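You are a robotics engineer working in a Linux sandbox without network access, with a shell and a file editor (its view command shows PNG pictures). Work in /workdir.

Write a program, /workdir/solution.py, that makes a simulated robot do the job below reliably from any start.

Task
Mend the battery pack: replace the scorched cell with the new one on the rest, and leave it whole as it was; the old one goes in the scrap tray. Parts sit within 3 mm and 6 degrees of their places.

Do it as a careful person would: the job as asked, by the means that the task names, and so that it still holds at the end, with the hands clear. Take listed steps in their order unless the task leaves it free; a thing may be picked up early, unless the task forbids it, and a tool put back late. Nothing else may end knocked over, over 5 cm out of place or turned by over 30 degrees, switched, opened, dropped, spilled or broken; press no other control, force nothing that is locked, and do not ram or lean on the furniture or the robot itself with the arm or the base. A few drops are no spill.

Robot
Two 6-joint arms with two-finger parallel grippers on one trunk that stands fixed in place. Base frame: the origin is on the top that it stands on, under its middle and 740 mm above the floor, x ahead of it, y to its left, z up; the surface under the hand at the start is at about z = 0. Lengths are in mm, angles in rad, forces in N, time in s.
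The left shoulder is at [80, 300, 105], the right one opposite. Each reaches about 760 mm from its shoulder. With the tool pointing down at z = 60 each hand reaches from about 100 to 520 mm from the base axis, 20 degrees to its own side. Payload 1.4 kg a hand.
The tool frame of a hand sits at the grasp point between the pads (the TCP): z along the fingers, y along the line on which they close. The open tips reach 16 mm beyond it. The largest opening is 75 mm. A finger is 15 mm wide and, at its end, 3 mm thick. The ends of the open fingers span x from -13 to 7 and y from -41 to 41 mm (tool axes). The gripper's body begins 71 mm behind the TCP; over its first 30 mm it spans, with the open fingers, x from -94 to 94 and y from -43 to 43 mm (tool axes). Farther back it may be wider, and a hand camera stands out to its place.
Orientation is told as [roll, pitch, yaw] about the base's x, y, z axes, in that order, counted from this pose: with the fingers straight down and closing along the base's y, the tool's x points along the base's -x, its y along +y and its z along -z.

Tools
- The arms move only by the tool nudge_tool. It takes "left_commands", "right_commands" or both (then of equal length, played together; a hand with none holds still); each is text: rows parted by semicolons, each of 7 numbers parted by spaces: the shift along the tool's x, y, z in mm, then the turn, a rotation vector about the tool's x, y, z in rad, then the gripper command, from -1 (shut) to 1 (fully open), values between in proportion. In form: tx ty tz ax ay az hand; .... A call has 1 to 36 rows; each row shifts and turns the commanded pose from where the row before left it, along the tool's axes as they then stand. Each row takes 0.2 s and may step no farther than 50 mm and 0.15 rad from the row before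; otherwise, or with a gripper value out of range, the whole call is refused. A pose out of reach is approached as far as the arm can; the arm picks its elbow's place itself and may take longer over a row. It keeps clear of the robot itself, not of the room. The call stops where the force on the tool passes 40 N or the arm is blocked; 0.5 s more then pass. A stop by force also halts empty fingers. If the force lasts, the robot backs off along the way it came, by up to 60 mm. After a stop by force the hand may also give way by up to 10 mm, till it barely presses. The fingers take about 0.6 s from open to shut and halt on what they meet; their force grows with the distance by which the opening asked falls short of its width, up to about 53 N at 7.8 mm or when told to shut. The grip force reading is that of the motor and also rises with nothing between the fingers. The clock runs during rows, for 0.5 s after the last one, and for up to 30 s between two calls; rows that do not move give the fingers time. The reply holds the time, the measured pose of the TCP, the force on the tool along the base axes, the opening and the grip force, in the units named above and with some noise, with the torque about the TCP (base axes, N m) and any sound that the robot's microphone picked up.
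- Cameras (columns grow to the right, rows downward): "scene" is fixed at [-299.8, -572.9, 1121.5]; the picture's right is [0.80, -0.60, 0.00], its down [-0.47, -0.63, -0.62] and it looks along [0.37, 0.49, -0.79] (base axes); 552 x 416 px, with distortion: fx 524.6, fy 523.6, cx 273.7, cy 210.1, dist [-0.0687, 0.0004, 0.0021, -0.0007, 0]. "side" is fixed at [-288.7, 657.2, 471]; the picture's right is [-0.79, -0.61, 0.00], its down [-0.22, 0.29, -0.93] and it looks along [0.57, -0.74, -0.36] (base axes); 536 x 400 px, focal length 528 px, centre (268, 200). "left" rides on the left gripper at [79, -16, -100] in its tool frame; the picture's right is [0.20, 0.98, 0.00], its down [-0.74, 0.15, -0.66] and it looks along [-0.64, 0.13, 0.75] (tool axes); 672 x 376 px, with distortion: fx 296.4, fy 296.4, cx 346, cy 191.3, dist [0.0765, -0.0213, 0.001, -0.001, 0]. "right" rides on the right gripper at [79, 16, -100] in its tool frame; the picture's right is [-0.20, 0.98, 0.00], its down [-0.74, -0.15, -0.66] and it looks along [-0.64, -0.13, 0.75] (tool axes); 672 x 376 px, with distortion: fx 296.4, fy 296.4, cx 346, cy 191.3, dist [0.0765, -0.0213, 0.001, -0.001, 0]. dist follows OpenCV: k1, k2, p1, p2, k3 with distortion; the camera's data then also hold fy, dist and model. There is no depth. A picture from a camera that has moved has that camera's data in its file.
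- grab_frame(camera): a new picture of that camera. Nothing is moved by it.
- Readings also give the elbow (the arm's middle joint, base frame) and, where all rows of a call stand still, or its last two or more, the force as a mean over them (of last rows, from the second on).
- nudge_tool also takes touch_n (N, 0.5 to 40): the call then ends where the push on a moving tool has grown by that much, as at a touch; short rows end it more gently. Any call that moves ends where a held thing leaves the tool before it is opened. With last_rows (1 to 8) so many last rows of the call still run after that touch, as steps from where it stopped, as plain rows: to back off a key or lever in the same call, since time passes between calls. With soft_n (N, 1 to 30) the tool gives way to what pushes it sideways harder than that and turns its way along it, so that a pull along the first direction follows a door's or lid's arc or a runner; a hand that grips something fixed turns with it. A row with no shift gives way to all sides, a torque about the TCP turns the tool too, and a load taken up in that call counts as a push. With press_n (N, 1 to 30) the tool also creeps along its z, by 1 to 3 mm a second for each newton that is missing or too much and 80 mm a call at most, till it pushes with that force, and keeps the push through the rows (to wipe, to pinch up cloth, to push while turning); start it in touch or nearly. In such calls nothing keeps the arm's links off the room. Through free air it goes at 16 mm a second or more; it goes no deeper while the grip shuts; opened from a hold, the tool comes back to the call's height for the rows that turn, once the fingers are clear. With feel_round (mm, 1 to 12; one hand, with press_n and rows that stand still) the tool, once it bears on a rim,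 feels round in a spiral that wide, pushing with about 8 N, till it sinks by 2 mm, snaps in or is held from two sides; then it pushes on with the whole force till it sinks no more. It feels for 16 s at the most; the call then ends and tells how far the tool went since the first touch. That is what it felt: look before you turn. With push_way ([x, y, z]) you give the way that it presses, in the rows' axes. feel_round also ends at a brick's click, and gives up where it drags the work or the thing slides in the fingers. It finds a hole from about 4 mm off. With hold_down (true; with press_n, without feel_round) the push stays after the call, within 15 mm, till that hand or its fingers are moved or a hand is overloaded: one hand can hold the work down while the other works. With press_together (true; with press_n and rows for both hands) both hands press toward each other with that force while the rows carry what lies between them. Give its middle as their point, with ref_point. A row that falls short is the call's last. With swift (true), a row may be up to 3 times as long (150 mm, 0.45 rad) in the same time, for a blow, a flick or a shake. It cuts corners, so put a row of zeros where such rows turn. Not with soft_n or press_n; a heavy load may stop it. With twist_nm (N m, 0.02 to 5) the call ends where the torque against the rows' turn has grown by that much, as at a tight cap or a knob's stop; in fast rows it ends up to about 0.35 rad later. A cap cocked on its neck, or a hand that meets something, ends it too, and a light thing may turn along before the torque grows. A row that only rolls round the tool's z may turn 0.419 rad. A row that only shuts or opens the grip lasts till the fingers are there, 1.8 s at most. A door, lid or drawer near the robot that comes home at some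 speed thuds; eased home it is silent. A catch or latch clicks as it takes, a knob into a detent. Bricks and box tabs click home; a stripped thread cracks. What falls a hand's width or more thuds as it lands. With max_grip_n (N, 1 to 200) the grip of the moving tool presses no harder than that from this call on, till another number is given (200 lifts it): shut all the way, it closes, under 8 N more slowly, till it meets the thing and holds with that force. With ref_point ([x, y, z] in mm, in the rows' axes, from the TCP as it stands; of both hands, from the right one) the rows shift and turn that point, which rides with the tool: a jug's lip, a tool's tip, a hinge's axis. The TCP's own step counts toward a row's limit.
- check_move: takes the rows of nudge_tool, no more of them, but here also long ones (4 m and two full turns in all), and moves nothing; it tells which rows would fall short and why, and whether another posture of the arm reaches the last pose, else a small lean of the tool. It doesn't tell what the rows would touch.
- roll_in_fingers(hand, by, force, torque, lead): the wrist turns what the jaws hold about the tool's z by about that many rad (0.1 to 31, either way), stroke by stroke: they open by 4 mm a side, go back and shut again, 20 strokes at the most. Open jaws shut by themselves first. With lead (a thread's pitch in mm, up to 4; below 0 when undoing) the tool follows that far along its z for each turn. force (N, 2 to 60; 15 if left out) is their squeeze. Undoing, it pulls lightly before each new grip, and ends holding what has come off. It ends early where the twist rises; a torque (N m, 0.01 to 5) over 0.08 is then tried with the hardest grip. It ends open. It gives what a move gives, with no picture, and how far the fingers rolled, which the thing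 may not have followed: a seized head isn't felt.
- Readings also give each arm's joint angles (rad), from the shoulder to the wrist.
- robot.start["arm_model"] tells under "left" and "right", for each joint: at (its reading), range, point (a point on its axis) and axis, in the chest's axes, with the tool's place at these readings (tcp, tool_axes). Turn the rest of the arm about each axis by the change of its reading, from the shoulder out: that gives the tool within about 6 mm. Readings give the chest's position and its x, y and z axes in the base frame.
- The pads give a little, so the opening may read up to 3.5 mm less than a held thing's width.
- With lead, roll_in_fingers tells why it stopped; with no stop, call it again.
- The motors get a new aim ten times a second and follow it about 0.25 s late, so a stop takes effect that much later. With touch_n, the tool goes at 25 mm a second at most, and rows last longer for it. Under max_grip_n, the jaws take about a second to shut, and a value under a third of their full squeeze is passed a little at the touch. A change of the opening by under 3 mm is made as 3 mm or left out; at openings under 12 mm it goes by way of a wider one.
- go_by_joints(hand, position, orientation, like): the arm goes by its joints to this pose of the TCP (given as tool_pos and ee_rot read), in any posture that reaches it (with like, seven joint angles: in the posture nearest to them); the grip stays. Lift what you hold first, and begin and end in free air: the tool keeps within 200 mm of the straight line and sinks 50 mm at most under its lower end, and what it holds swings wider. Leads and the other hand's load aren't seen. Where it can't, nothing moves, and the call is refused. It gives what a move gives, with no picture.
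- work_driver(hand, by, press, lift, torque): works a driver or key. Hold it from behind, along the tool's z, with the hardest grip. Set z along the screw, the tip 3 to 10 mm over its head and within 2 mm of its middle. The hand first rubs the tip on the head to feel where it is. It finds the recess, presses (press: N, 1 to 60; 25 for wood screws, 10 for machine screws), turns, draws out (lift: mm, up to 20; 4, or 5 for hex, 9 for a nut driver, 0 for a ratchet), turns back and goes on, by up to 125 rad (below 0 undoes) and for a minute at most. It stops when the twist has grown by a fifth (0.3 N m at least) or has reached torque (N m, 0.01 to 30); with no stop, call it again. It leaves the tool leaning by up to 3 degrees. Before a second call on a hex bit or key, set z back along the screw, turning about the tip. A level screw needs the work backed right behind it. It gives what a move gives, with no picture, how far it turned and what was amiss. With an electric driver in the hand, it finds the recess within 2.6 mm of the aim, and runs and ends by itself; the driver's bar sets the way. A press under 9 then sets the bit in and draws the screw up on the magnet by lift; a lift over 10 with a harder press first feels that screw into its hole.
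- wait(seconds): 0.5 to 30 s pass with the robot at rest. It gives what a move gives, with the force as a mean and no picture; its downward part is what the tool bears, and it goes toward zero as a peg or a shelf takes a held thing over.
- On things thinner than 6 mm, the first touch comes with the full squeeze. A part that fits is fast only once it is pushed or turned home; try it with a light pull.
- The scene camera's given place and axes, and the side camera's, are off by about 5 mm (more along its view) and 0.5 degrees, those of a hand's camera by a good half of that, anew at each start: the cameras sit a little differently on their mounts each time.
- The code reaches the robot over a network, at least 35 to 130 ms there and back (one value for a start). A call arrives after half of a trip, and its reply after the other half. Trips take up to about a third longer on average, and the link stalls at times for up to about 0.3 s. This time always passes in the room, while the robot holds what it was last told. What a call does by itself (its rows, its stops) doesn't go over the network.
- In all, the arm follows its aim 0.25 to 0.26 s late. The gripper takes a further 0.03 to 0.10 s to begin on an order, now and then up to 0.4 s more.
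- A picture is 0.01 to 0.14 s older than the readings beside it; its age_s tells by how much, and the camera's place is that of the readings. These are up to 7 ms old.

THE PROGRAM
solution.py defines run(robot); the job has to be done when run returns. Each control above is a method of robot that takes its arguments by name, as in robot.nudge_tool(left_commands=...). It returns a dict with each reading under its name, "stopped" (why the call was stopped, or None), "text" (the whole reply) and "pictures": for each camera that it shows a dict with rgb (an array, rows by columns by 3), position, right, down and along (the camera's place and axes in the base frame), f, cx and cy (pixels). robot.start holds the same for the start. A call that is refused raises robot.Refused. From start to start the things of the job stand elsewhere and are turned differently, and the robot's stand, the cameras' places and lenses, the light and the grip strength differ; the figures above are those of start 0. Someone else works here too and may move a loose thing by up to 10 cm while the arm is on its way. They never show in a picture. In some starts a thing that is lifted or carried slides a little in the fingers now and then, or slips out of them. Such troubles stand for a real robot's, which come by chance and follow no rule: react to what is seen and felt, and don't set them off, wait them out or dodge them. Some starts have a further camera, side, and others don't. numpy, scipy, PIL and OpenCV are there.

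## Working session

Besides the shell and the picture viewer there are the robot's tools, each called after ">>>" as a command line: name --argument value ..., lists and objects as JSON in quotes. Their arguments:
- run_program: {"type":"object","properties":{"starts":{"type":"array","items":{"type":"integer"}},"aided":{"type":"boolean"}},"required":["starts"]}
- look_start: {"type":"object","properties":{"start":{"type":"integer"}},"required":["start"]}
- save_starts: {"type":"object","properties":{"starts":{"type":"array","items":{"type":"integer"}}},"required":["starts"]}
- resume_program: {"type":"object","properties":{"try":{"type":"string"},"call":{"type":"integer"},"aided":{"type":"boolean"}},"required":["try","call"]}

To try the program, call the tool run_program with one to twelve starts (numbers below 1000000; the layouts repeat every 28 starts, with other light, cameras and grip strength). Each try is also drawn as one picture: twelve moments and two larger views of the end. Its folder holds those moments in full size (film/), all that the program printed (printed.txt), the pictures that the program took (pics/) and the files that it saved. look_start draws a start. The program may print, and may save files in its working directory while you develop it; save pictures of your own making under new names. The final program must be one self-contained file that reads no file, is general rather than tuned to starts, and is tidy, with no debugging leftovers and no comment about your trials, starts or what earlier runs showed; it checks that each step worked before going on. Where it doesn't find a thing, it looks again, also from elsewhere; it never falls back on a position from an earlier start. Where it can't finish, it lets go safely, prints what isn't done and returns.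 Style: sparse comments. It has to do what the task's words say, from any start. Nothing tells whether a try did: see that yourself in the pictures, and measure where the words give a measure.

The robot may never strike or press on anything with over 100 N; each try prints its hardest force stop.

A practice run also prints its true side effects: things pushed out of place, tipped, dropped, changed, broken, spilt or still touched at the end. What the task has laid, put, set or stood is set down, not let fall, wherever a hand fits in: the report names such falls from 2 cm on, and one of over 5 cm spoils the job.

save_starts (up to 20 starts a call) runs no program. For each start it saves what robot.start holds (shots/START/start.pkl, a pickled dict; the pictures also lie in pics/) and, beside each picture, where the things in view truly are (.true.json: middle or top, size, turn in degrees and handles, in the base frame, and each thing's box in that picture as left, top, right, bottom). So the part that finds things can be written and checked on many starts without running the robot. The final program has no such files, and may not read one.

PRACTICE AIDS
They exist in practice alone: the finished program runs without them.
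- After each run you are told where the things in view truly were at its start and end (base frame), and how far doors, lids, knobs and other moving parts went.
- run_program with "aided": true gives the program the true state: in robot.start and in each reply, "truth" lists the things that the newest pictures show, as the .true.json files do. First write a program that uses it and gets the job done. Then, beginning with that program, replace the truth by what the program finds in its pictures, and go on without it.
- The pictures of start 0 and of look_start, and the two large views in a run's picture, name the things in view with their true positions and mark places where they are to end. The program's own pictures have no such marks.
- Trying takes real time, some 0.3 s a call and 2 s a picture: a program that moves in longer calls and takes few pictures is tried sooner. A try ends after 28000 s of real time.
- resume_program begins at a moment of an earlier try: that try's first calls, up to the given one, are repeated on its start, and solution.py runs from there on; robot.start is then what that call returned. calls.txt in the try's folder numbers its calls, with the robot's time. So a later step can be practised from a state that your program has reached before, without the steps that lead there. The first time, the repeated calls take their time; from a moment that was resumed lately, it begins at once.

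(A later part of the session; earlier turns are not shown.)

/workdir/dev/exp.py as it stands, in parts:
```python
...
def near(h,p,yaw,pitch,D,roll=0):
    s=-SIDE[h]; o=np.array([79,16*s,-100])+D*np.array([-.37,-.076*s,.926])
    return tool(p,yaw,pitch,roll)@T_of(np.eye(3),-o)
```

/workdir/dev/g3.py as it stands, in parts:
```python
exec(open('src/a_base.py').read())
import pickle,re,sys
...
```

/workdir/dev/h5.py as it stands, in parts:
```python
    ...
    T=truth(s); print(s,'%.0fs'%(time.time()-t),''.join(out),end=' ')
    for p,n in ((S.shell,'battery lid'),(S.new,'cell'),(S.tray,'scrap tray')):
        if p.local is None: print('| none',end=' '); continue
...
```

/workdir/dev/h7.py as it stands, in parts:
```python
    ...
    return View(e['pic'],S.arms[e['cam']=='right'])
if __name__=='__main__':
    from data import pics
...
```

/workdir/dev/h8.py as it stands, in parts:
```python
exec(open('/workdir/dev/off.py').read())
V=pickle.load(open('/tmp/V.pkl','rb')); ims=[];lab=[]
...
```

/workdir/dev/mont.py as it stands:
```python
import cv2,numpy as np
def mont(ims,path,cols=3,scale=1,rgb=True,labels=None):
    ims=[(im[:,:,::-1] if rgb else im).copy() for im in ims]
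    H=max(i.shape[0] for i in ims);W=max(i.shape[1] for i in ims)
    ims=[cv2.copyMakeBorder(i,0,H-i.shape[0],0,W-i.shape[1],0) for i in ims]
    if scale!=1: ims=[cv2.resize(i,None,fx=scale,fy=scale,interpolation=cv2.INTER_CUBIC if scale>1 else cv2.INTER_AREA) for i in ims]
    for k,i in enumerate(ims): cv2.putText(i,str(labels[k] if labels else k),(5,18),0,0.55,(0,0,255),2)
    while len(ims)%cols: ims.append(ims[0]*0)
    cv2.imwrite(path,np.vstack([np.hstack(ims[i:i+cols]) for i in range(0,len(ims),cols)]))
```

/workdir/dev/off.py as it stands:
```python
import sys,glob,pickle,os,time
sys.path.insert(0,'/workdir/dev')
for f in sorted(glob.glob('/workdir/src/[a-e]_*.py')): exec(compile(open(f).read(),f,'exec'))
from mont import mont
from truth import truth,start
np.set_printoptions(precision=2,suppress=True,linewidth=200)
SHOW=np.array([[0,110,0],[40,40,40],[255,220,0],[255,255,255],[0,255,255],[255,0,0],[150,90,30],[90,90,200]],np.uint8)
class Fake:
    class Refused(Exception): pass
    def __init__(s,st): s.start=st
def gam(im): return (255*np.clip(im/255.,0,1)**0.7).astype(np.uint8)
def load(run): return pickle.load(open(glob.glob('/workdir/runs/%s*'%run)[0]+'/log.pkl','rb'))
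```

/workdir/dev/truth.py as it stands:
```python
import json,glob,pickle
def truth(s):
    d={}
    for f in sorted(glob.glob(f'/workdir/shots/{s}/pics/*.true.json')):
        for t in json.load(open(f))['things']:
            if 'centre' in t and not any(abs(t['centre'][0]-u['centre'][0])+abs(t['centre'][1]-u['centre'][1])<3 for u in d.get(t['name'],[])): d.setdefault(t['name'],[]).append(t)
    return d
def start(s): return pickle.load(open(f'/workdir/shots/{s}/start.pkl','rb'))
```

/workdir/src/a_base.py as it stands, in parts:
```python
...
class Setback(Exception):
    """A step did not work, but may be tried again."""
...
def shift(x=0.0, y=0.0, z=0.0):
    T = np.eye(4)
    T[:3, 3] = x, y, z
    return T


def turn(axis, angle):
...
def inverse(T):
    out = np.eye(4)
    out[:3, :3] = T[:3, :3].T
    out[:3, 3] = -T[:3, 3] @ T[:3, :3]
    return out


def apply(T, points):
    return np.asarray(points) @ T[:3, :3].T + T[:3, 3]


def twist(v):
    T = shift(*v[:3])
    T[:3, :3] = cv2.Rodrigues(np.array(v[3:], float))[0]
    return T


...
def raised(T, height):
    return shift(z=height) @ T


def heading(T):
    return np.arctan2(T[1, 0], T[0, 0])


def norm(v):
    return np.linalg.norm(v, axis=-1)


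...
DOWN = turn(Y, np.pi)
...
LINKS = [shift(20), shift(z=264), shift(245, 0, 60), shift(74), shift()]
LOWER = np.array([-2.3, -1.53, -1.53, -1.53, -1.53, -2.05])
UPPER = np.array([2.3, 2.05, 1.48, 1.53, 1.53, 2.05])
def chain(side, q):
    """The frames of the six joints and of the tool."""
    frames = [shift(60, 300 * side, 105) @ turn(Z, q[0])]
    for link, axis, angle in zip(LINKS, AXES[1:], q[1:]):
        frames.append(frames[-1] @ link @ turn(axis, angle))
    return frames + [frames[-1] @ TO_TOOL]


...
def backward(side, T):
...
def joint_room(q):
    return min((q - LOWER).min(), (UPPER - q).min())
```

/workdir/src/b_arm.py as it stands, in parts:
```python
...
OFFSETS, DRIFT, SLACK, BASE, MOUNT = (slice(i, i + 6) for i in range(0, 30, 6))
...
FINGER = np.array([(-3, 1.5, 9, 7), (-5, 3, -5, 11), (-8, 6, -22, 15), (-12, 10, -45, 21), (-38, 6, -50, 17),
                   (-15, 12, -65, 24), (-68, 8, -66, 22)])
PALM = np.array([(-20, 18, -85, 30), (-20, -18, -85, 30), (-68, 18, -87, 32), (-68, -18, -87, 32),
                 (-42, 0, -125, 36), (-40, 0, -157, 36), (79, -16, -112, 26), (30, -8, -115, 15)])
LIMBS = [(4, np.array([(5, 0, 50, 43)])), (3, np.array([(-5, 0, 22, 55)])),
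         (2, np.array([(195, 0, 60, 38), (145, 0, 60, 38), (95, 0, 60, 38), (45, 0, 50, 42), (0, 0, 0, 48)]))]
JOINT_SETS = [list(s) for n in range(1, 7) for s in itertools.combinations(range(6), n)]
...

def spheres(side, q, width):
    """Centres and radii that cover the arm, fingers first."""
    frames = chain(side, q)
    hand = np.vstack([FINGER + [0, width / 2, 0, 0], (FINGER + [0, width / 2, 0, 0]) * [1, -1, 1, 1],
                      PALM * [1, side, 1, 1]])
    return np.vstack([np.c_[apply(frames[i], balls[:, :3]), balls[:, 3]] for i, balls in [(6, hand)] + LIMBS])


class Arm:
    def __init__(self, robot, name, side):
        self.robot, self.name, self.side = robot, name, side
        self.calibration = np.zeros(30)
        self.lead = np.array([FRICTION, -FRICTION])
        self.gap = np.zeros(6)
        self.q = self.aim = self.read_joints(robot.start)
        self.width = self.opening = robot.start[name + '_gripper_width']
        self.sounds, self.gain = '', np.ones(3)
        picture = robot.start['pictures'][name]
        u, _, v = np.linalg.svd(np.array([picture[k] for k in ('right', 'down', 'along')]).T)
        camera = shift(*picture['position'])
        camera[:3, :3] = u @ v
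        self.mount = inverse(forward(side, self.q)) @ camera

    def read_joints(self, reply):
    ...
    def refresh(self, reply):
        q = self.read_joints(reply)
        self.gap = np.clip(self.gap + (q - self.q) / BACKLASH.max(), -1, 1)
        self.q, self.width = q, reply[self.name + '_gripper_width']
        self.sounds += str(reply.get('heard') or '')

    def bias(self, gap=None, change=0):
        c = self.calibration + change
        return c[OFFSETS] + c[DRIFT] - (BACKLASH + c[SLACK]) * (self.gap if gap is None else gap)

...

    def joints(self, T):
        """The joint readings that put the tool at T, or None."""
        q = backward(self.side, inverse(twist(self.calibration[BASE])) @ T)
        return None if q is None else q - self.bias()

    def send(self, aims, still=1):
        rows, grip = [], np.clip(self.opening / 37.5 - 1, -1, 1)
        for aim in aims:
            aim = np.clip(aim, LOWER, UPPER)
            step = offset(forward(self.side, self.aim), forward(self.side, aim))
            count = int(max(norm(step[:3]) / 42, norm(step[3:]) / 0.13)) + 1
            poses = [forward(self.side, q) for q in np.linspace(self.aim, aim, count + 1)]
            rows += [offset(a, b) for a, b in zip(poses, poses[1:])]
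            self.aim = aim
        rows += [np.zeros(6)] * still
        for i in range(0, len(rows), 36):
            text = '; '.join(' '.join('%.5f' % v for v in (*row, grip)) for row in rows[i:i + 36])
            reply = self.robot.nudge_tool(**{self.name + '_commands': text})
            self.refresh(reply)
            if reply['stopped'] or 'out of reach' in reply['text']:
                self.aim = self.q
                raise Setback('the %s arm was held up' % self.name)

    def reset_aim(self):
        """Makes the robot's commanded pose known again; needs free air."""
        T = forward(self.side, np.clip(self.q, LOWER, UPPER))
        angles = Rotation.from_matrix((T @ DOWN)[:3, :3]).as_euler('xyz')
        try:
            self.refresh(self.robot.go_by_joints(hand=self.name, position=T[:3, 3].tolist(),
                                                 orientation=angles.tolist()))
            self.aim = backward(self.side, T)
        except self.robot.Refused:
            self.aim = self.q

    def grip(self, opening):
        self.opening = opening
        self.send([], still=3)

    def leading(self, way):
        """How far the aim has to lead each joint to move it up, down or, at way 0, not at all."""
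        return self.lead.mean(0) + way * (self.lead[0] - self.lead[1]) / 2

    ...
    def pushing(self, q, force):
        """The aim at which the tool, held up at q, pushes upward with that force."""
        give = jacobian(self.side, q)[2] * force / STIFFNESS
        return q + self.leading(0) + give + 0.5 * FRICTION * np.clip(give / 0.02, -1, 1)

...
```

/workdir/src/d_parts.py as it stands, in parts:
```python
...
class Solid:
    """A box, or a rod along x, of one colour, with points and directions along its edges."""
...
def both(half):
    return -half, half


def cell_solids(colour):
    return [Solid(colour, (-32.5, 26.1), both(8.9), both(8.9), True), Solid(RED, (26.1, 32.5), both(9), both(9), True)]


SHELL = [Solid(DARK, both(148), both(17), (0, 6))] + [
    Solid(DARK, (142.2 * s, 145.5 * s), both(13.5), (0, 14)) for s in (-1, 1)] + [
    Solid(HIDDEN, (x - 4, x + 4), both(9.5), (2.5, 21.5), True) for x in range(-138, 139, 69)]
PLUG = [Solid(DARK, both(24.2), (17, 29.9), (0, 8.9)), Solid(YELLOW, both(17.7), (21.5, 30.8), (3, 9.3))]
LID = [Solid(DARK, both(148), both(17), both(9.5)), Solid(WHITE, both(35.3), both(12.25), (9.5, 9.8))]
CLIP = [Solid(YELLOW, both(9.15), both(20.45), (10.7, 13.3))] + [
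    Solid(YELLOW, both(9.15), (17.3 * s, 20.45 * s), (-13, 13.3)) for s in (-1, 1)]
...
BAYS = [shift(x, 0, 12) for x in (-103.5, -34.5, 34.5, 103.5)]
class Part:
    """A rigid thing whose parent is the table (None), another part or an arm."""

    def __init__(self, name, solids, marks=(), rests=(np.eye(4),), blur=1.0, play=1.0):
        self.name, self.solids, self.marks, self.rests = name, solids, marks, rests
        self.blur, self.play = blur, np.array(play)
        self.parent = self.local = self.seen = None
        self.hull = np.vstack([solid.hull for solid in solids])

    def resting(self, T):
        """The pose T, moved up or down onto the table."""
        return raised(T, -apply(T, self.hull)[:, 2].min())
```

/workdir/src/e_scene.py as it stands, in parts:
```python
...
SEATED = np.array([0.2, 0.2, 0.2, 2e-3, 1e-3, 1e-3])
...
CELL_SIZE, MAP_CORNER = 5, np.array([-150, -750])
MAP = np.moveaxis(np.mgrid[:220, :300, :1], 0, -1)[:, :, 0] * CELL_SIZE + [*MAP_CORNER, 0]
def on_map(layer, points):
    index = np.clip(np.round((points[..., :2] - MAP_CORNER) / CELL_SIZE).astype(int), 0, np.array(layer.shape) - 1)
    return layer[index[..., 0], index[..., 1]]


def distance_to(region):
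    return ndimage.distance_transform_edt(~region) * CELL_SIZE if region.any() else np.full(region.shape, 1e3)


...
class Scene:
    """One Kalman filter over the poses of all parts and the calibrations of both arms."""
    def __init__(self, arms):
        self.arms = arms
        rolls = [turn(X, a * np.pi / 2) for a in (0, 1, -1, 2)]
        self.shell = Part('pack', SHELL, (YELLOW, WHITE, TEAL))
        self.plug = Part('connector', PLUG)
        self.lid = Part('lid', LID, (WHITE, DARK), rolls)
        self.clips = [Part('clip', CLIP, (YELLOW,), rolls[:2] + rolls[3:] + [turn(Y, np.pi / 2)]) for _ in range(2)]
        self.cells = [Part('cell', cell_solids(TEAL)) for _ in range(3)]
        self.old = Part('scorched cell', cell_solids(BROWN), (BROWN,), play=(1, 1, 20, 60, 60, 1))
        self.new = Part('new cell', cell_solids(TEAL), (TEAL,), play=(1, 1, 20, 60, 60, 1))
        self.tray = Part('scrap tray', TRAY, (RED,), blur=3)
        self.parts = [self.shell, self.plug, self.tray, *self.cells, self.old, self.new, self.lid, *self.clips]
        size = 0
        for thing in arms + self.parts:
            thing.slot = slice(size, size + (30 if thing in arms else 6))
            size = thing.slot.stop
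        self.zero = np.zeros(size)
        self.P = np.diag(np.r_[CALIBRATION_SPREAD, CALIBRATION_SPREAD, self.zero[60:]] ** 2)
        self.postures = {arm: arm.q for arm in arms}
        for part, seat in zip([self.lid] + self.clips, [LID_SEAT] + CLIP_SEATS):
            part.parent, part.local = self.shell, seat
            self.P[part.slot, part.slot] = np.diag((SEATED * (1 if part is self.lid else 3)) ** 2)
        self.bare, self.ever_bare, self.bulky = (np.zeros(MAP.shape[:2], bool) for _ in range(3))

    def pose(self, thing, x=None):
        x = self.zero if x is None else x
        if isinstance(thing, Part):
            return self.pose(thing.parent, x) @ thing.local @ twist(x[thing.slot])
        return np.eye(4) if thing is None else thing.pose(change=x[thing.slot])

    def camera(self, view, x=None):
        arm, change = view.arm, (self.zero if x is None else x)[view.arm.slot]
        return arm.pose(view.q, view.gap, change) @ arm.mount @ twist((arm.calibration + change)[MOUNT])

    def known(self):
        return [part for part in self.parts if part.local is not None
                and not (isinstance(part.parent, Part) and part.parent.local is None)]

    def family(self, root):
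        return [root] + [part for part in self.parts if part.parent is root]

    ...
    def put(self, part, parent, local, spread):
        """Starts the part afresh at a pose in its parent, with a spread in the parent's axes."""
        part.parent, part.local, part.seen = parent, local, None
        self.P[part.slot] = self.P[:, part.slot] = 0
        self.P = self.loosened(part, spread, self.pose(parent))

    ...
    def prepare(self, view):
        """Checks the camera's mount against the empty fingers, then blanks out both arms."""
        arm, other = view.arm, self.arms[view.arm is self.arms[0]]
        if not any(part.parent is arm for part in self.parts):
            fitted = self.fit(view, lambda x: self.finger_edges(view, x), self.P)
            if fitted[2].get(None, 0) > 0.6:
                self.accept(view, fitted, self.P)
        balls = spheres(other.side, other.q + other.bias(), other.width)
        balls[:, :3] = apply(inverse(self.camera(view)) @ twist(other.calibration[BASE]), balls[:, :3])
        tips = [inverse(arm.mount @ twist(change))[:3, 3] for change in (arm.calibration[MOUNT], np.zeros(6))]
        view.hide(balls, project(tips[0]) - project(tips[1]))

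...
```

View /workdir/v/a.png

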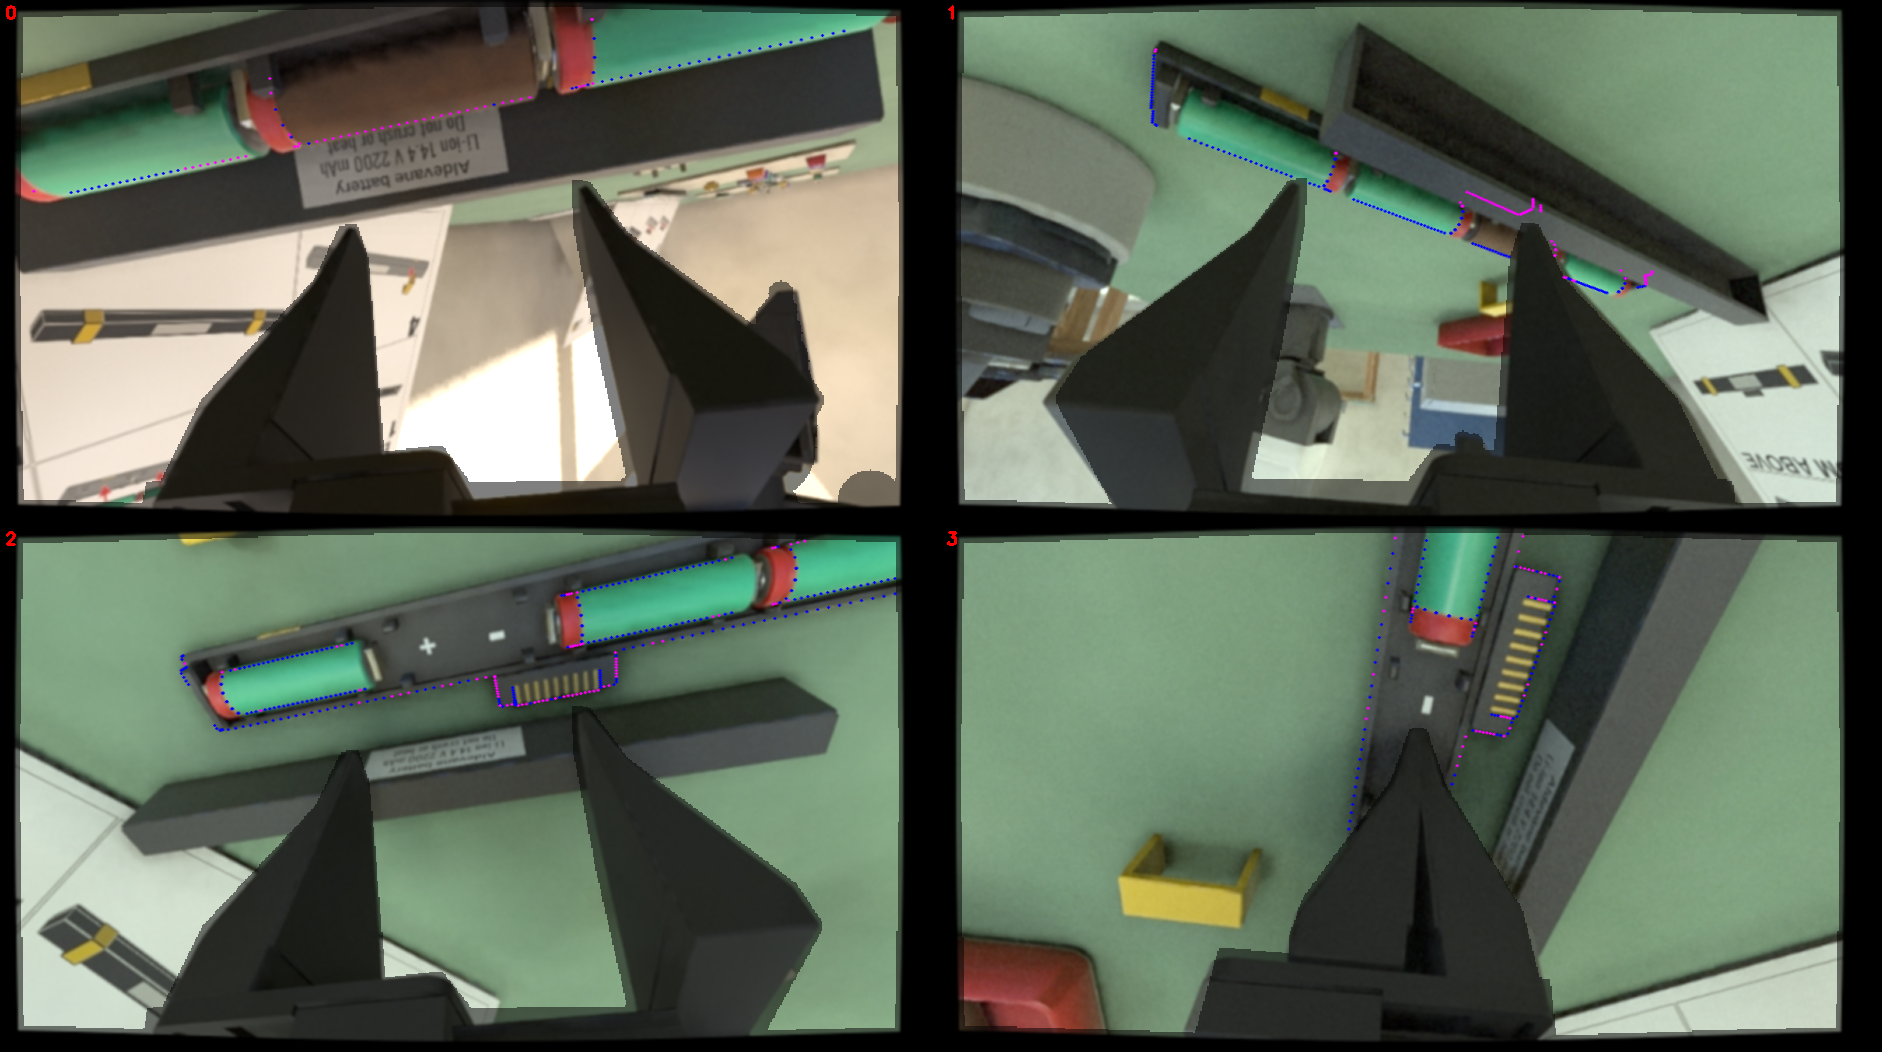

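```bash
cd /workdir; python3 - <<'E'
p='src/d_parts.py'; s=open(p).read()
s=s.replace("(-32.5, 26.1), both(8.9), both(8.9), True), Solid(RED, (26.1, 32.5), both(9), both(9), True)","(-32.5, 26), both(8.8), both(8.8), True), Solid(RED, (26, 32.5), both(8.9), both(8.9), True)")
s=s.replace("both(17), (0, 6))] + [","both(17), (0, 5.8))] + [").replace("(142.2 * s, 145.5 * s), both(13.5), (0, 14))","(142 * s, 145.5 * s), both(13.5), (0, 13.7))")
s=s.replace("Solid(DARK, both(24.2), (17, 29.9), (0, 8.9)), Solid(YELLOW, both(17.7), (21.5, 30.8), (3, 9.3))","Solid(DARK, both(24.3), (17, 30), (0, 8.6)), Solid(YELLOW, both(17.5), (21.5, 30.8), (3, 9.6))")
open(p,'w').write(s)
p='src/a_base.py'; s=open(p).read()
s=s.replace("LOWER = np.array([-2.3, -1.53, -1.53,","LOWER = np.array([-2.3, -1.53, -1.24,")
open(p,'w').write(s)
p='src/b_arm.py'; s=open(p).read()
old=s[s.index("def spheres(side"):s.index("class Arm:")]
s=s.replace(old,"")
s=s.replace("""(45, 0, 50, 42), (0, 0, 0, 48)]))]""","""(45, 0, 50, 42), (0, 0, 0, 48)])),
         (1, np.array([(0, 0, 195, 42), (0, 0, 130, 42), (0, 0, 65, 42)]))]""")
s=s.replace("""    def joints(self, T):""","""    def spheres(self, q=None, width=None):
        \"\"\"Centres and radii that cover the arm, from the fingers to the upper arm.\"\"\"
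        frames = twist(self.calibration[BASE]) @ chain(self.side, (self.q if q is None else q) + self.bias())
        finger = FINGER + [0, (self.width if width is None else width) / 2, 0, 0]
        hand = np.vstack([finger, finger * [1, -1, 1, 1], PALM * [1, self.side, 1, 1]])
        return np.vstack([np.c_[apply(frames[i], balls[:, :3]), balls[:, 3]] for i, balls in [(6, hand)] + LIMBS])

    def joints(self, T):""")
s=s.replace("""        self.sounds, self.gain = '', np.ones(3)
""","""        self.sounds, self.gain, self.held_width = '', np.ones(3), 0
""")
s=s.replace("""            if reply['stopped'] or 'out of reach' in reply['text']:
                self.aim = self.q
                raise Setback('the %s arm was held up' % self.name)
""","""            lost = self.width < self.held_width - 5
            if lost or reply['stopped'] or 'out of reach' in reply['text']:
                self.aim, self.in_step = self.q + self.leading(0), False
                raise Setback('the %s hand %s' % (self.name, 'lost its load' if lost else 'was held up'))
""")
s=s.replace("""        self.q = self.aim = self.read_joints(robot.start)
""","""        self.q = self.aim = self.read_joints(robot.start)
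        self.in_step = False
""")
s=s.replace("""            self.aim = backward(self.side, T)
        except self.robot.Refused:
            self.aim = self.q

    def grip(self, opening):
        self.opening = opening
        self.send([], still=3)
""","""            self.aim, self.in_step = backward(self.side, T), True
        except self.robot.Refused:
            pass

    def grip(self, opening):
        self.opening, self.held_width = opening, 0
        self.send([], still=4)
        self.held_width = self.width if opening == 0 else 0
""")
open(p,'w').write(s)
p='src/e_scene.py'; s=open(p).read()
s=s.replace("""        balls = spheres(other.side, other.q + other.bias(), other.width)
        balls[:, :3] = apply(inverse(self.camera(view)) @ twist(other.calibration[BASE]), balls[:, :3])
""","""        balls = other.spheres()
        balls[:, :3] = apply(inverse(self.camera(view)), balls[:, :3])
""")
s=s.replace("""        self.bare, self.ever_bare, self.bulky = (np.zeros(MAP.shape[:2], bool) for _ in range(3))
""","""        self.bare, self.ever_bare, self.bulky = (np.zeros(MAP.shape[:2], bool) for _ in range(3))
        self.from_tall = distance_to(self.bulky)
""")
s=s.replace("""    def family(self, root):""","""    def other(self, arm):
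        return self.arms[arm is self.arms[0]]

    def load(self, arm):
        return next((part for part in self.parts if part.parent is arm), None)

    def family(self, root):""")
s=s.replace("""        arm, other = view.arm, self.arms[view.arm is self.arms[0]]
        if not any(part.parent is arm for part in self.parts):
""","""        arm = view.arm
        if not self.load(arm):
""").replace("balls = other.spheres()","balls = self.other(arm).spheres()")
s=s.rstrip('\n')+"""
        tall = self.bulky & ~self.ever_bare & (self.from_parts() > 40)
        self.from_tall = distance_to(tall) - distance_to(~tall)

    def from_parts(self, but=None):
        \"\"\"The map of distances to the parts that lie on the table.\"\"\"
        covered = np.zeros(MAP.shape[:2], np.uint8)
        for part in self.known():
            if part is not but and not isinstance(part.parent, Arm):
                corners = (apply(self.pose(part), part.hull)[:, :2] - MAP_CORNER) / CELL_SIZE
                cv2.fillConvexPoly(covered, cv2.convexHull(np.int32(np.round(corners[:, ::-1]))), 1)
        return distance_to(covered > 0)


"""
open(p,'w').write(s)
E
cat > src/f_plan.py <<'E'
# ---------------------------------------------------------------- planning

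HOME = np.array([0.9, -0.7, 0.18, 1.45, 0, 0])
COLUMNS = np.array([(0, 0, 50, 2000), (60, 300, 55, 150), (60, -300, 55, 150)])
TALL, CLUTTER, HOVER, UNFIT = 275, 28, 45, 100
HOLDING_FORCE, PULLING_FORCE, SEATING_FORCE = 30, 28, 28


def mirrored(arm, q):
    return q * np.array([arm.side, 1, 1, 1, arm.side, arm.side])


def tool_at(lean=0.0, roll=0.0, spin=0.0, depth=0.0):
    """The tool's pose when its fingertips are `depth` beyond the origin."""
    return turn(X, roll) @ turn(Y, lean) @ turn(Z, spin) @ DOWN @ shift(2, 0, depth - 16)


def tilt(T):
    return np.arccos(np.clip(-T[2, 2], -1, 1))


def cheapest(options):
    return min(options, key=lambda option: option[0], default=(np.inf,))


def apart(first, second):
    """The smallest gap between two sets of spheres; the first may be a stack of sets."""
    gaps = norm(first[..., None, :3] - second[:, :3]) - first[..., None, 3] - second[:, 3]
    return gaps.min((-1, -2)) - 8


def crowding(gaps):
    gaps = np.asarray(gaps)
    return np.exp(-gaps.clip(0) / 12) + (gaps < 0) * (UNFIT - gaps)


class Space:
    """Rates an arm's postures by how clear they are of the robot, of tall things and of the parts."""

    def __init__(self, scene, arm, width, touched=None, alone=False):
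        self.scene, self.arm, self.width = scene, arm, width
        self.other = None if alone else scene.other(arm).spheres()
        solids = [(part, solid) for part in scene.known() if not isinstance(part.parent, Arm) for solid in part.solids]
        self.frames = np.array([inverse(scene.pose(p) @ shift(*s.middle)) for p, s in solids]).reshape(-1, 4, 4)
        self.halves = np.array([solid.half for _, solid in solids]).reshape(-1, 1, 3)
        self.touched = [touched is not None and touched in (part, part.parent) for part, _ in solids]

    def cost(self, q, working=False):
        """In work the fingers may be at the table and at the touched thing; else all stays above the clutter."""
        if q is None or joint_room(q) < 0:
            return 10 * UNFIT
        whole = self.arm.spheres(q, self.width)
        balls, load = whole[:-3], self.scene.load(self.arm)
        if load and not working:
            points = np.vstack([solid.points[::5] for solid in load.solids])
            balls = np.vstack([balls, np.c_[apply(self.arm.pose(q) @ load.local, points), 0 * points[:, 0]]])
        centres, heights, radii = balls[:, :3], balls[:, 2], balls[:, 3]
        local = centres @ self.frames[:, :3, :3].transpose(0, 2, 1) + self.frames[:, None, :3, 3]
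        to_parts = norm((abs(local) - self.halves).clip(0)) - radii
        to_floor = heights - radii - (0 if working else CLUTTER)
        if working:
            to_parts[self.touched, :len(FINGER) * 2] += 30
            to_floor[[0, 1, len(FINGER), len(FINGER) + 1]] += 30
        beside = norm(centres[:, None, :2] - COLUMNS[:, :2]) - COLUMNS[:, 2]
        to_columns = np.maximum(beside, heights[:, None] - COLUMNS[:, 3]).min(1) - radii
        # Tall things mostly slope away, so coming over their foot is only discouraged.
        level = on_map(self.scene.from_tall, centres)
        upright, sloped = (np.maximum(d, heights - TALL) - radii for d in (level, 0.94 * level + 0.3 * heights))
        gaps = [to_parts.min(initial=UNFIT), to_floor.min(), to_columns.min(), sloped.min(), 150 * joint_room(q)]
        if self.other is not None:
            gaps.append(apart(np.vstack([balls, whole[-3:]]), self.other))
        return crowding(gaps).sum() + np.logaddexp(0, -upright.min() / 15)

    def work(self, T, force=0):
        """The cost of coming down to T and pushing upward there with that force."""
        q = self.arm.joints(T)
        cost = self.cost(q, True)
        if cost < UNFIT:
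            cost += 0.5 * self.cost(self.arm.joints(raised(T, HOVER)), True) + 2 * tilt(T) ** 2
            cost += crowding(300 * joint_room(self.arm.pushing(q, force))) if force else 0
        return cost if cost < UNFIT / 2 else np.inf

    def leg(self, start, end, arch):
        """Joint waypoints that keep the tool's height even, but for an arch."""
        first, last = self.arm.pose(start)[:3, 3], self.arm.pose(end)[:3, 3]
        length = max(norm(last - first), 150 * abs(end - start).max())
        path = []
        for t in np.linspace(0, 1, int(length / 25) + 2)[1:-1]:
            q = start + (end - start) * t
            T = self.arm.pose(q)
            height = first[2] + (last[2] - first[2]) * t + min(arch, length / 5) * np.sin(np.pi * t) ** 0.5
            level = self.arm.joints(raised(T, height - T[2, 3]))
            path.append(q if level is None else np.clip(level, LOWER + 0.02, UPPER - 0.02))
        return path + [end]

    def path(self, goal):
        start = np.clip(self.arm.q, LOWER, UPPER)
        allowed = max(self.cost(start), self.cost(goal), 0.8) + 0.3
        arch = 15 if self.scene.load(self.arm) else 40
        rng, options = np.random.default_rng(0), []
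        for attempt in range(80):
            folded = np.r_[(start[0] + goal[0]) / 2, HOME[1:5], (start[5] + goal[5]) / 2]
            via = (start + goal) / 2
            via = via + (folded - via) * rng.uniform(0, attempt / 40) + rng.normal(0, attempt / 200, 6)
            if attempt and self.cost(via) > allowed:
                continue
            path = self.leg(start, via, arch) + self.leg(via, goal, arch) if attempt else self.leg(start, goal, arch)
            options.append((max(self.cost(q) for q in path), path))
            if options[-1][0] < allowed:
                break
        worst, path = cheapest(options)
        if worst > max(allowed, UNFIT):
            raise Setback('the %s arm has no clear way' % self.arm.name)
        return path


def free_spots(scene, part, near):
    """Poses at which the part can lie on bare table, clear of everything, the nearest to a pose first."""
    room = np.minimum(distance_to(~scene.bare) + 15, scene.from_parts(part))
    half = abs(part.hull).max(0)
    grid = MAP[::4, ::4].reshape(-1, 3)
    options = []
    for angle in np.arange(-np.pi, np.pi, np.pi / 8):
        T = part.resting(turn(Z, heading(near) + angle))
        axis = apply(T, np.linspace(-half, half, 11) * [1, 0, 0])
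        gaps = on_map(room, grid[:, None] + axis).min(1) - half[1]
        costs = norm(grid - near[:3, 3]) / 150 + 0.7 * abs(angle) + (70 - gaps).clip(0) / 12
        options += [(cost, shift(*spot) @ T) for cost, spot in zip(costs[gaps > 25], grid[gaps > 25])]
    return sorted(options, key=lambda option: option[0])


def plan_pull(scene, part, grasps, spots):
    """Chooses the arm and grasp that pull a part out of the pack, and the pose in which the other holds it down."""
    pack, seat = scene.pose(scene.shell), part.local[0, 3]
    options = []
    for puller in scene.arms:
        holder = scene.other(puller)
        space, holds = Space(scene, holder, 0, scene.shell, alone=True), []
        for (x, z), lean, roll, spin in itertools.product(spots, (-0.2, 0.1, 0.35, 0.6, 0.8), (-0.7, -0.35, 0, 0.35, 0.7),
                                                          np.arange(8) * np.pi / 4):
            way = np.sign(seat - x)
            hold = shift(x, 0, z) @ tool_at(-way * lean, roll, spin)
            cost = space.work(pack @ hold, -HOLDING_FORCE) + 8 * ((148 + way * seat) / (148 + way * x) - 1)
            if cost < UNFIT:
                holds.append((cost, hold, holder.spheres(holder.joints(pack @ hold), 0)))
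        space = Space(scene, puller, part.opening, scene.shell, alone=True)
        for grasp in grasps if holds else ():
            T = scene.pose(part) @ grasp
            cost = space.work(T, PULLING_FORCE)
            if cost < UNFIT:
                swept = np.vstack([puller.spheres(puller.joints(raised(T, z)), part.opening) for z in (0, HOVER)])
                options += [(cost + more + crowding(apart(balls, swept)), puller, grasp, hold)
                            for more, hold, balls in holds]
    return cheapest(options)


E
python3 - <<'E'
import sys; sys.path.insert(0,'/workdir/dev')
from truth import truth
import numpy as np
for s in range(28):
    t=truth(s); c=t['cell'][0]; r=t.get('rest',[None])[0]
    p=np.array(c['centre']); side=1 if p[1]>0 else -1
    d=p[:2]-[60,300*side]
    print(s,p,c['turn'] if 'turn' in c else c, 'r=%.0f rel=%.0f'%(np.hypot(*d),(c.get('turn',0)-np.degrees(np.arctan2(d[1],d[0]))+90)%180-90), 'rest d %.0f'%np.hypot(*(p[:2]-r['centre'][:2])) if r else '') if s else print(c)
E
```

```text
{'name': 'cell', 'centre': [338.0, 193.0, 9.0], 'size': [65.0, 18.0, 18.0], 'yaw': 94.0, 'tilt': 0, 'foot_top_z': [0.0, 18.0]}
1 [ 72. 129.   9.] {'name': 'cell', 'centre': [72.0, 129.0, 9.0], 'size': [65.0, 18.0, 18.0], 'yaw': 25.0, 'tilt': 0, 'foot_top_z': [0.0, 18.0]} r=171 rel=86 rest d 237
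2 [323. 219.   9.] {'name': 'cell', 'centre': [323.0, 219.0, 9.0], 'size': [65.0, 18.0, 18.0], 'yaw': 2.0, 'tilt': 0, 'foot_top_z': [0.0, 18.0], 'box': [208, -3, 243, 6]} r=275 rel=17 rest d 109
3 [179.  66.   9.] {'name': 'cell', 'centre': [179.0, 66.0, 9.0], 'size': [65.0, 18.0, 18.0], 'yaw': -69.0, 'tilt': 0, 'foot_top_z': [0.0, 18.0]} r=263 rel=63 rest d 104
4 [433.  94.   9.] {'name': 'cell', 'centre': [433.0, 94.0, 9.0], 'size': [65.0, 18.0, 18.0], 'yaw': 151.0, 'tilt': 0, 'foot_top_z': [0.0, 18.0], 'box': [-6, 15, 62, 115]} r=426 rel=29 
5 [561. 416.   9.] {'name': 'cell', 'centre': [561.0, 416.0, 9.0], 'size': [65.0, 18.0, 18.0], 'yaw': -73.0, 'tilt': 0, 'foot_top_z': [0.0, 18.0], 'box': [406, 254, 413, 272]} r=514 rel=-13 rest d 83
6 [236. 154.   9.] {'name': 'cell', 'centre': [236.0, 154.0, 9.0], 'size': [65.0, 18.0, 18.0], 'yaw': -81.0, 'tilt': 0, 'foot_top_z': [0.0, 18.0]} r=229 rel=40 rest d 101
7 [617. 374.   9.] {'name': 'cell', 'centre': [617.0, 374.0, 9.0], 'size': [65.0, 18.0, 18.0], 'yaw': -77.0, 'tilt': 4, 'foot_top_z': [0.0, 19.0], 'box': [360, 252, 404, 270]} r=562 rel=-8 rest d 105
8 [435. 239.   9.] {'name': 'cell', 'centre': [435.0, 239.0, 9.0], 'size': [65.0, 18.0, 18.0], 'yaw': 60.0, 'tilt': 0, 'foot_top_z': [0.0, 18.0], 'box': [228, 78, 312, 151]} r=380 rel=9 rest d 102
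9 [ 166. -139.    9.] {'name': 'cell', 'centre': [166.0, -139.0, 9.0], 'size': [65.0, 18.0, 18.0], 'yaw': -74.0, 'tilt': 0, 'foot_top_z': [0.0, 18.0]} r=193 rel=-57 rest d 247
10 [324. 131.   9.] {'name': 'cell', 'centre': [324.0, 131.0, 9.0], 'size': [65.0, 18.0, 18.0], 'yaw': -133.0, 'tilt': 69, 'foot_top_z': [-2.0, 21.0]} r=313 rel=33 rest d 101
11 [189. 244.   9.] {'name': 'cell', 'centre': [189.0, 244.0, 9.0], 'size': [65.0, 18.0, 18.0], 'yaw': 92.0, 'tilt': 0, 'foot_top_z': [0.0, 18.0]} r=141 rel=23 rest d 282
12 [518. 329.   9.] {'name': 'cell', 'centre': [518.0, 329.0, 9.0], 'size': [65.0, 18.0, 18.0], 'yaw': -139.0, 'tilt': 0, 'foot_top_z': [0.0, 18.0], 'box': [340, 196, 386, 253]} r=459 rel=-4 rest d 163
13 [440. 405.   9.] {'name': 'cell', 'centre': [440.0, 405.0, 9.0], 'size': [65.0, 18.0, 18.0], 'yaw': -48.0, 'tilt': 0, 'foot_top_z': [0.0, 18.0], 'box': [431, 133, 514, 180]} r=394 rel=-15 rest d 96
14 [150. 136.   9.] {'name': 'cell', 'centre': [150.0, 136.0, 9.0], 'size': [65.0, 18.0, 18.0], 'yaw': 162.0, 'tilt': 0, 'foot_top_z': [0.0, 18.0]} r=187 rel=61 rest d 84
15 [279. -13.   9.] {'name': 'cell', 'centre': [279.0, -13.0, 9.0], 'size': [65.0, 18.0, 18.0], 'yaw': 153.0, 'tilt': 0, 'foot_top_z': [0.0, 18.0]} r=361 rel=-53 rest d 117
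16 [296. -38.   9.] {'name': 'cell', 'centre': [296.0, -38.0, 9.0], 'size': [65.0, 18.0, 18.0], 'yaw': 8.0, 'tilt': 0, 'foot_top_z': [0.0, 18.0]} r=353 rel=-48 
17 [305. 143.   9.] {'name': 'cell', 'centre': [305.0, 143.0, 9.0], 'size': [65.0, 18.0, 18.0], 'yaw': -160.0, 'tilt': 0, 'foot_top_z': [0.0, 18.0]} r=291 rel=33 rest d 105
18 [426. 155.   9.] {'name': 'cell', 'centre': [426.0, 155.0, 9.0], 'size': [65.0, 18.0, 18.0], 'yaw': -25.0, 'tilt': 0, 'foot_top_z': [0.0, 18.0], 'box': [96, 15, 157, 118]} r=394 rel=22 rest d 110
19 [358. 389.   9.] {'name': 'cell', 'centre': [358.0, 389.0, 9.0], 'size': [65.0, 18.0, 18.0], 'yaw': 51.0, 'tilt': 0, 'foot_top_z': [0.0, 18.0], 'box': [471, -4, 544, 88]} r=311 rel=-17 rest d 164
20 [253. 189.  12.] {'name': 'cell', 'centre': [253.0, 189.0, 12.0], 'size': [65.0, 18.0, 18.0], 'yaw': 0.0, 'tilt': 7, 'foot_top_z': [0.0, 25.0]} r=223 rel=30 rest d 52
21 [ 653. -138.    9.] {'name': 'cell', 'centre': [653.0, -138.0, 9.0], 'size': [65.0, 18.0, 18.0], 'yaw': -141.0, 'tilt': 0, 'foot_top_z': [0.0, 18.0]} r=615 rel=-15 
22 [ 436. -311.    9.] {'name': 'cell', 'centre': [436.0, -311.0, 9.0], 'size': [65.0, 18.0, 18.0], 'yaw': -63.0, 'tilt': 0, 'foot_top_z': [0.0, 18.0]} r=376 rel=2 
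23 [409. 142.  15.] {'name': 'cell', 'centre': [409.0, 142.0, 15.0], 'size': [65.0, 18.0, 18.0], 'yaw': 110.0, 'tilt': 0, 'foot_top_z': [6.0, 24.0], 'box': [67, 42, 184, 90]} r=383 rel=24 rest d 37
24 [360. -63.   9.] {'name': 'cell', 'centre': [360.0, -63.0, 9.0], 'size': [65.0, 18.0, 18.0], 'yaw': 176.0, 'tilt': 0, 'foot_top_z': [0.0, 18.0]} r=382 rel=-38 rest d 178
25 [288. 212.   9.] {'name': 'cell', 'centre': [288.0, 212.0, 9.0], 'size': [65.0, 18.0, 18.0], 'yaw': 111.0, 'tilt': 0, 'foot_top_z': [0.0, 18.0]} r=244 rel=21 rest d 97
26 [508. 320.   9.] {'name': 'cell', 'centre': [508.0, 320.0, 9.0], 'size': [65.0, 18.0, 18.0], 'yaw': -29.0, 'tilt': 0, 'foot_top_z': [0.0, 18.0], 'box': [326, 171, 385, 222]} r=448 rel=-3 rest d 150
27 [366. 144.   9.] {'name': 'cell', 'centre': [366.0, 144.0, 9.0], 'size': [65.0, 18.0, 18.0], 'yaw': -49.0, 'tilt': 0, 'foot_top_z': [0.0, 18.0], 'box': [72, -7, 93, -1]} r=343 rel=27 rest d 116
```

```bash
cd /workdir; python3 - <<'E'
p='src/d_parts.py'; s=open(p).read()
s=s.replace("""    def __init__(self, name, solids, marks=(), rests=(np.eye(4),), blur=1.0, play=1.0):
        self.name, self.solids, self.marks, self.rests = name, solids, marks, rests
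        self.blur, self.play = blur, np.array(play)
        self.parent = self.local = self.seen = None
""","""    def __init__(self, name, solids, marks=(), rests=(np.eye(4),), blur=1.0, play=1.0, depth=4.0):
        self.name, self.solids, self.marks, self.rests = name, solids, marks, rests
        self.blur, self.play, self.depth = blur, np.array(play), depth
        self.parent = self.local = self.seen = self.seat = None
        self.round = solids[0].rod
""")
s=s.rstrip('\n')+'''

    def width(self, grasp):
        return np.ptp(apply(inverse(grasp), self.hull)[:, 1])

    def ends(self):
        return np.outer([-1, 1], [self.hull[:, 0].max(), 0, 0])


'''
open(p,'w').write(s)
p='src/e_scene.py'; s=open(p).read()
s=s.replace("Part('lid', LID, (WHITE, DARK), rolls)","Part('lid', LID, (WHITE, DARK), rolls, depth=1.5)")
s=s.replace("""        self.clips = [Part('clip', CLIP, (YELLOW,), rolls[:2] + rolls[3:] + [turn(Y, np.pi / 2)]) for _ in range(2)]""",
"""        self.clips = [Part('clip', CLIP, (YELLOW,), rolls[:2] + rolls[3:] + [turn(Y, np.pi / 2)], depth=7)
                      for _ in range(2)]""")
s=s.replace("part.parent, part.local = self.shell, seat","part.parent, part.local, part.seat = self.shell, seat, seat")
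s=s.replace("""    def other(self, arm):
        return self.arms[arm is self.arms[0]]

""","").replace("self.other(arm).spheres()","arm.other.spheres()")
open(p,'w').write(s)
p='src/b_arm.py'; s=open(p).read()
s=s.replace("""            self.refresh(reply)
            lost""","""            self.refresh(reply)
            self.other.refresh(reply)
            lost""").replace("self.in_step = False\n        self.width","self.other, self.in_step = None, False\n        self.width")
open(p,'w').write(s)
p='src/f_plan.py'; s=open(p).read()
s=s.replace("scene.other(arm).spheres()","arm.other.spheres()").replace("scene.other(puller)","puller.other")
s=s.replace("def plan_pull(scene, part, grasps, spots):",'''def grasps(part):
    """Tool poses in the part's frame, each with the pose that the part then has in the hand."""
    leans, spins = (0, -0.2, 0.2, -0.45, 0.45, -0.7, 0.7), (0, np.pi)
    free = part.round and part.parent is None
    for lean, spin in itertools.product(leans, spins):
        level = tool_at(lean, 0, spin, part.depth)
        for roll in (0, -0.3, 0.3) if free else (0,):
            yield turn(X, roll) @ level, inverse(level)
        if free:
            yield turn(Z, np.pi / 2) @ level, inverse(turn(Z, np.pi / 2) @ level)


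def opening_for(part, local):
    return min(part.width(inverse(local)) + (13 if part.round and part.parent else 22), 75)


def plan_place(scene, arm, part, local, base, seats):
    """The best of the seats in `base` for a part that lies so in the hand."""
    space = Space(scene, arm, part.width(inverse(local)) + 10, scene.shell, alone=True, without=part)
    if base is scene.shell and (abs(local[1, 1]) < 0.95 or local[2, 2] > -0.7):
        seats = ()
    return cheapest((cost + space.work(scene.pose(base) @ seat @ inverse(local), -SEATING_FORCE * (base is scene.shell)),
                     seat) for cost, seat in seats)


def plan_pick(scene, part, pose, onward):
    """The best arm and grasp for the part at that pose, counting the cost of going on with it."""
    options = []
    for arm in scene.arms:
        space = Space(scene, arm, 0, scene.shell, alone=True, without=part)
        for grasp, local in grasps(part):
            space.width = opening_for(part, local)
            cost = space.work(pose @ grasp) + 2 * abs(grasp[2, 1]) + 3 * abs(local[1, 0])
            if cost < UNFIT:
                options.append((cost + onward(arm, local), arm, grasp, local))
    return cheapest(options)


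def plan_pull(scene, part, spots, onward):''')
s=s.replace("def __init__(self, scene, arm, width, touched=None, alone=False):","def __init__(self, scene, arm, width, touched=None, alone=False, without=None):")
s=s.replace("""        solids = [(part, solid) for part in scene.known() if not isinstance(part.parent, Arm) for solid in part.solids]
""","""        solids = [(part, solid) for part in scene.known() for solid in part.solids
                  if part is not without and not isinstance(part.parent, Arm)]
""")
old=s[s.index("        space = Space(scene, puller, part.opening"):]
s=s.replace(old,'''        for grasp, local in grasps(part) if holds else ():
            T, opening = scene.pose(part) @ grasp, opening_for(part, local)
            cost = Space(scene, puller, opening, scene.shell, alone=True).work(T, PULLING_FORCE)
            if cost < UNFIT:
                cost += onward(puller, local)
                swept = np.vstack([puller.spheres(puller.joints(raised(T, z)), opening) for z in (0, HOVER)])
                gaps = apart(np.array([balls for _, _, balls in holds]), swept)
                options += [(cost + more + near, puller, grasp, local, hold)
                            for (more, hold, _), near in zip(holds, crowding(gaps))]
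    return cheapest(options)


def plan_view(scene, point, avoid):
    """The best arm and posture for a look at a point, from another side than the camera places to avoid."""
    options = []
    for arm in scene.arms:
        space = Space(scene, arm, 0, alone=True)
        for spin, lean, distance in itertools.product(np.arange(12) * np.pi / 6, (-0.3, 0, 0.3, 0.6), (100, 170)):
            T = shift(*point) @ turn(Z, spin) @ tool_at(lean) @ shift(30, 0, -distance)
            eye, q = (T @ arm.mount)[:3, 3], arm.joints(T)
            cost = space.cost(q) + abs(lean) + distance / 200 + sum(3 * np.exp(-norm(eye - e) / 80) for e in avoid)
            options.append((cost + 2 * bool(scene.load(arm)) * UNFIT, arm, q))
    return cheapest(options)


''')
open(p,'w').write(s)
E
cat > dev/p1.py <<'E'
# offline reach test from the truth
exec(open('/workdir/dev/off.py').read().replace('[a-e]_','[a-f]_'))
def flat(t,z=0): return shift(t['centre'][0],t['centre'][1],z)@turn(Z,np.radians(t['yaw']))
def fake(s):
    R=Fake(start(s)); arms=[Arm(R,'left',1),Arm(R,'right',-1)]; arms[0].other,arms[1].other=arms[::-1]
    for a in arms: a.q=mirrored(a,HOME)
    S=Scene(arms); t=truth(s)
    S.put(S.shell,None,flat(t['battery lid'][0]),SEATED); S.put(S.tray,None,flat(t['scrap tray'][0]),SEATED); S.put(S.new,None,flat(t['cell'][0],t['cell'][0]['centre'][2]),SEATED)
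    tall=norm(MAP)<60
    for l in t.get('leaflet',[]):
        p=apply(inverse(flat(l)),MAP); tall|=(abs(p[...,0])<215)&(p[...,1]>-100)&(p[...,1]<400)
    S.from_tall=distance_to(tall)-distance_to(~tall); S.bare=~tall&(MAP[...,0]>0)&(MAP[...,0]<700)&(abs(MAP[...,1])<480)
    for a in (1,-1): S.bare&=norm(MAP-[60,300*a,0])>120
    for r in t.get('rest',[]): p=apply(inverse(flat(r)),MAP); S.bare&=~((abs(p[...,0])<45)&(abs(p[...,1])<30))
    return S
def ang(T): 
    z=T[:3,2]; return '(%+.0f,%+.0f)'%(np.degrees(np.arctan2(-z[0],-z[2])),np.degrees(np.arcsin(z[1])))
if __name__=='__main__':
  for s in eval(sys.argv[1]):
    S=fake(s); t0=time.time(); out=[]
    def pull(part,spots):
        r=plan_pull(S,part,spots,lambda a,l:0)
        if len(r)==1: return 'NONE'
        c,a,g,l,h=r; return '%.1f %s%s d%.0f%s'%(c,a.name[0],ang(g),abs((h@shift(-2,0,16))[0,3]-part.local[0,3]),ang(h))
    for c in S.clips: out.append(pull(c,[(c.seat[0,3]-np.sign(c.seat[0,3])*d,25) for d in (50,65,80,100,130)]))
    for c in S.clips:
        out.append('%.1f'%min(plan_place(S,a,c,l,S.shell,[(0,c.seat)])[0] for a in S.arms for g,l in grasps(c)))
    for c in S.clips: c.local=c.parent=None
    out.append('lid %.1f'%plan_pick(S,S.lid,S.pose(S.lid),lambda a,l:0)[0]); S.lid.local=S.lid.parent=None
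    print(s,' | '.join(out),'%.1fs'%(time.time()-t0)); out=[]
    for b in BAYS:
        S.put(S.old,S.shell,b,SEATED)
        out.append(pull(S.old,[(o[0,3]+d,21) for o in BAYS if 10<abs(o[0,3]-b[0,3])<150 for d in (-20,0,20)]))
    print('    ',' | '.join(out)); out=[]
    for b in BAYS:
      for f in (0,np.pi):
        r=plan_pick(S,S.new,S.pose(S.new),lambda a,l:min(plan_place(S,a,S.new,l,S.shell,[(0,b@turn(Z,f))])[0],20)); out.append('%.1f'%r[0])
    print('     new',' '.join(out),r[1].name if len(r)>1 else '',ang(r[2]) if len(r)>1 else '')
E
python3 dev/p1.py "[1,22,5,7]"
```

```text
1 5.3 l(-26,+0) d50(+34,+0) | 5.0 r(+26,+0) d50(-36,-16) | 0.4 | 0.3 | lid 0.1 4.3s
     5.1 l(-26,+0) d49(+36,+16) | 6.0 l(-26,+0) d49(+36,+16) | 5.2 r(+11,+0) d49(-26,-37) | 5.1 r(+26,+0) d49(-36,-16)
     new 2.1 2.6 1.5 2.0 1.6 1.4 2.7 1.3 left (+26,+0)
22 4.0 l(-40,+0) d50(+20,+0) | 5.3 r(+26,+0) d65(-48,+14) | 0.2 | 0.2 | lid 0.1 1.6s
     3.9 l(-40,+0) d49(+21,+19) | 7.8 r(+26,+0) d49(-21,+19) | 5.0 r(+26,+0) d49(-36,+16) | 5.3 r(+11,+0) d69(-48,+14)
     new 0.6 0.3 0.4 0.3 0.3 0.3 0.3 0.3 right (-0,+0)
5 10.5 l(+11,+0) d100(+53,-27) | 8.2 l(+40,+0) d100(+15,-39) | 1.2 | 0.2 | lid 0.2 2.4s
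     9.7 l(+0,+0) d49(+53,-27) | 7.2 l(+0,+0) d49(+42,-32) | 8.6 l(-11,+0) d49(+26,-37) | 7.4 l(+40,+0) d89(+15,-39)
     new 2.5 2.3 1.5 1.4 1.2 1.2 1.2 1.2 left (-0,+17)
7 7.2 l(+0,+0) d50(+53,-27) | 4.6 r(+40,+0) d50(-21,+19) | 0.7 | 0.2 | lid 0.1 2.4s
     6.9 l(+0,+0) d49(+53,-27) | 6.5 l(+0,+0) d49(+53,-27) | 5.7 r(+40,+0) d49(-21,+19) | 4.3 r(+40,+0) d49(-21,+19)
     new 1.9 1.7 1.4 1.3 1.2 1.2 1.2 1.2 left (-0,+17)
```

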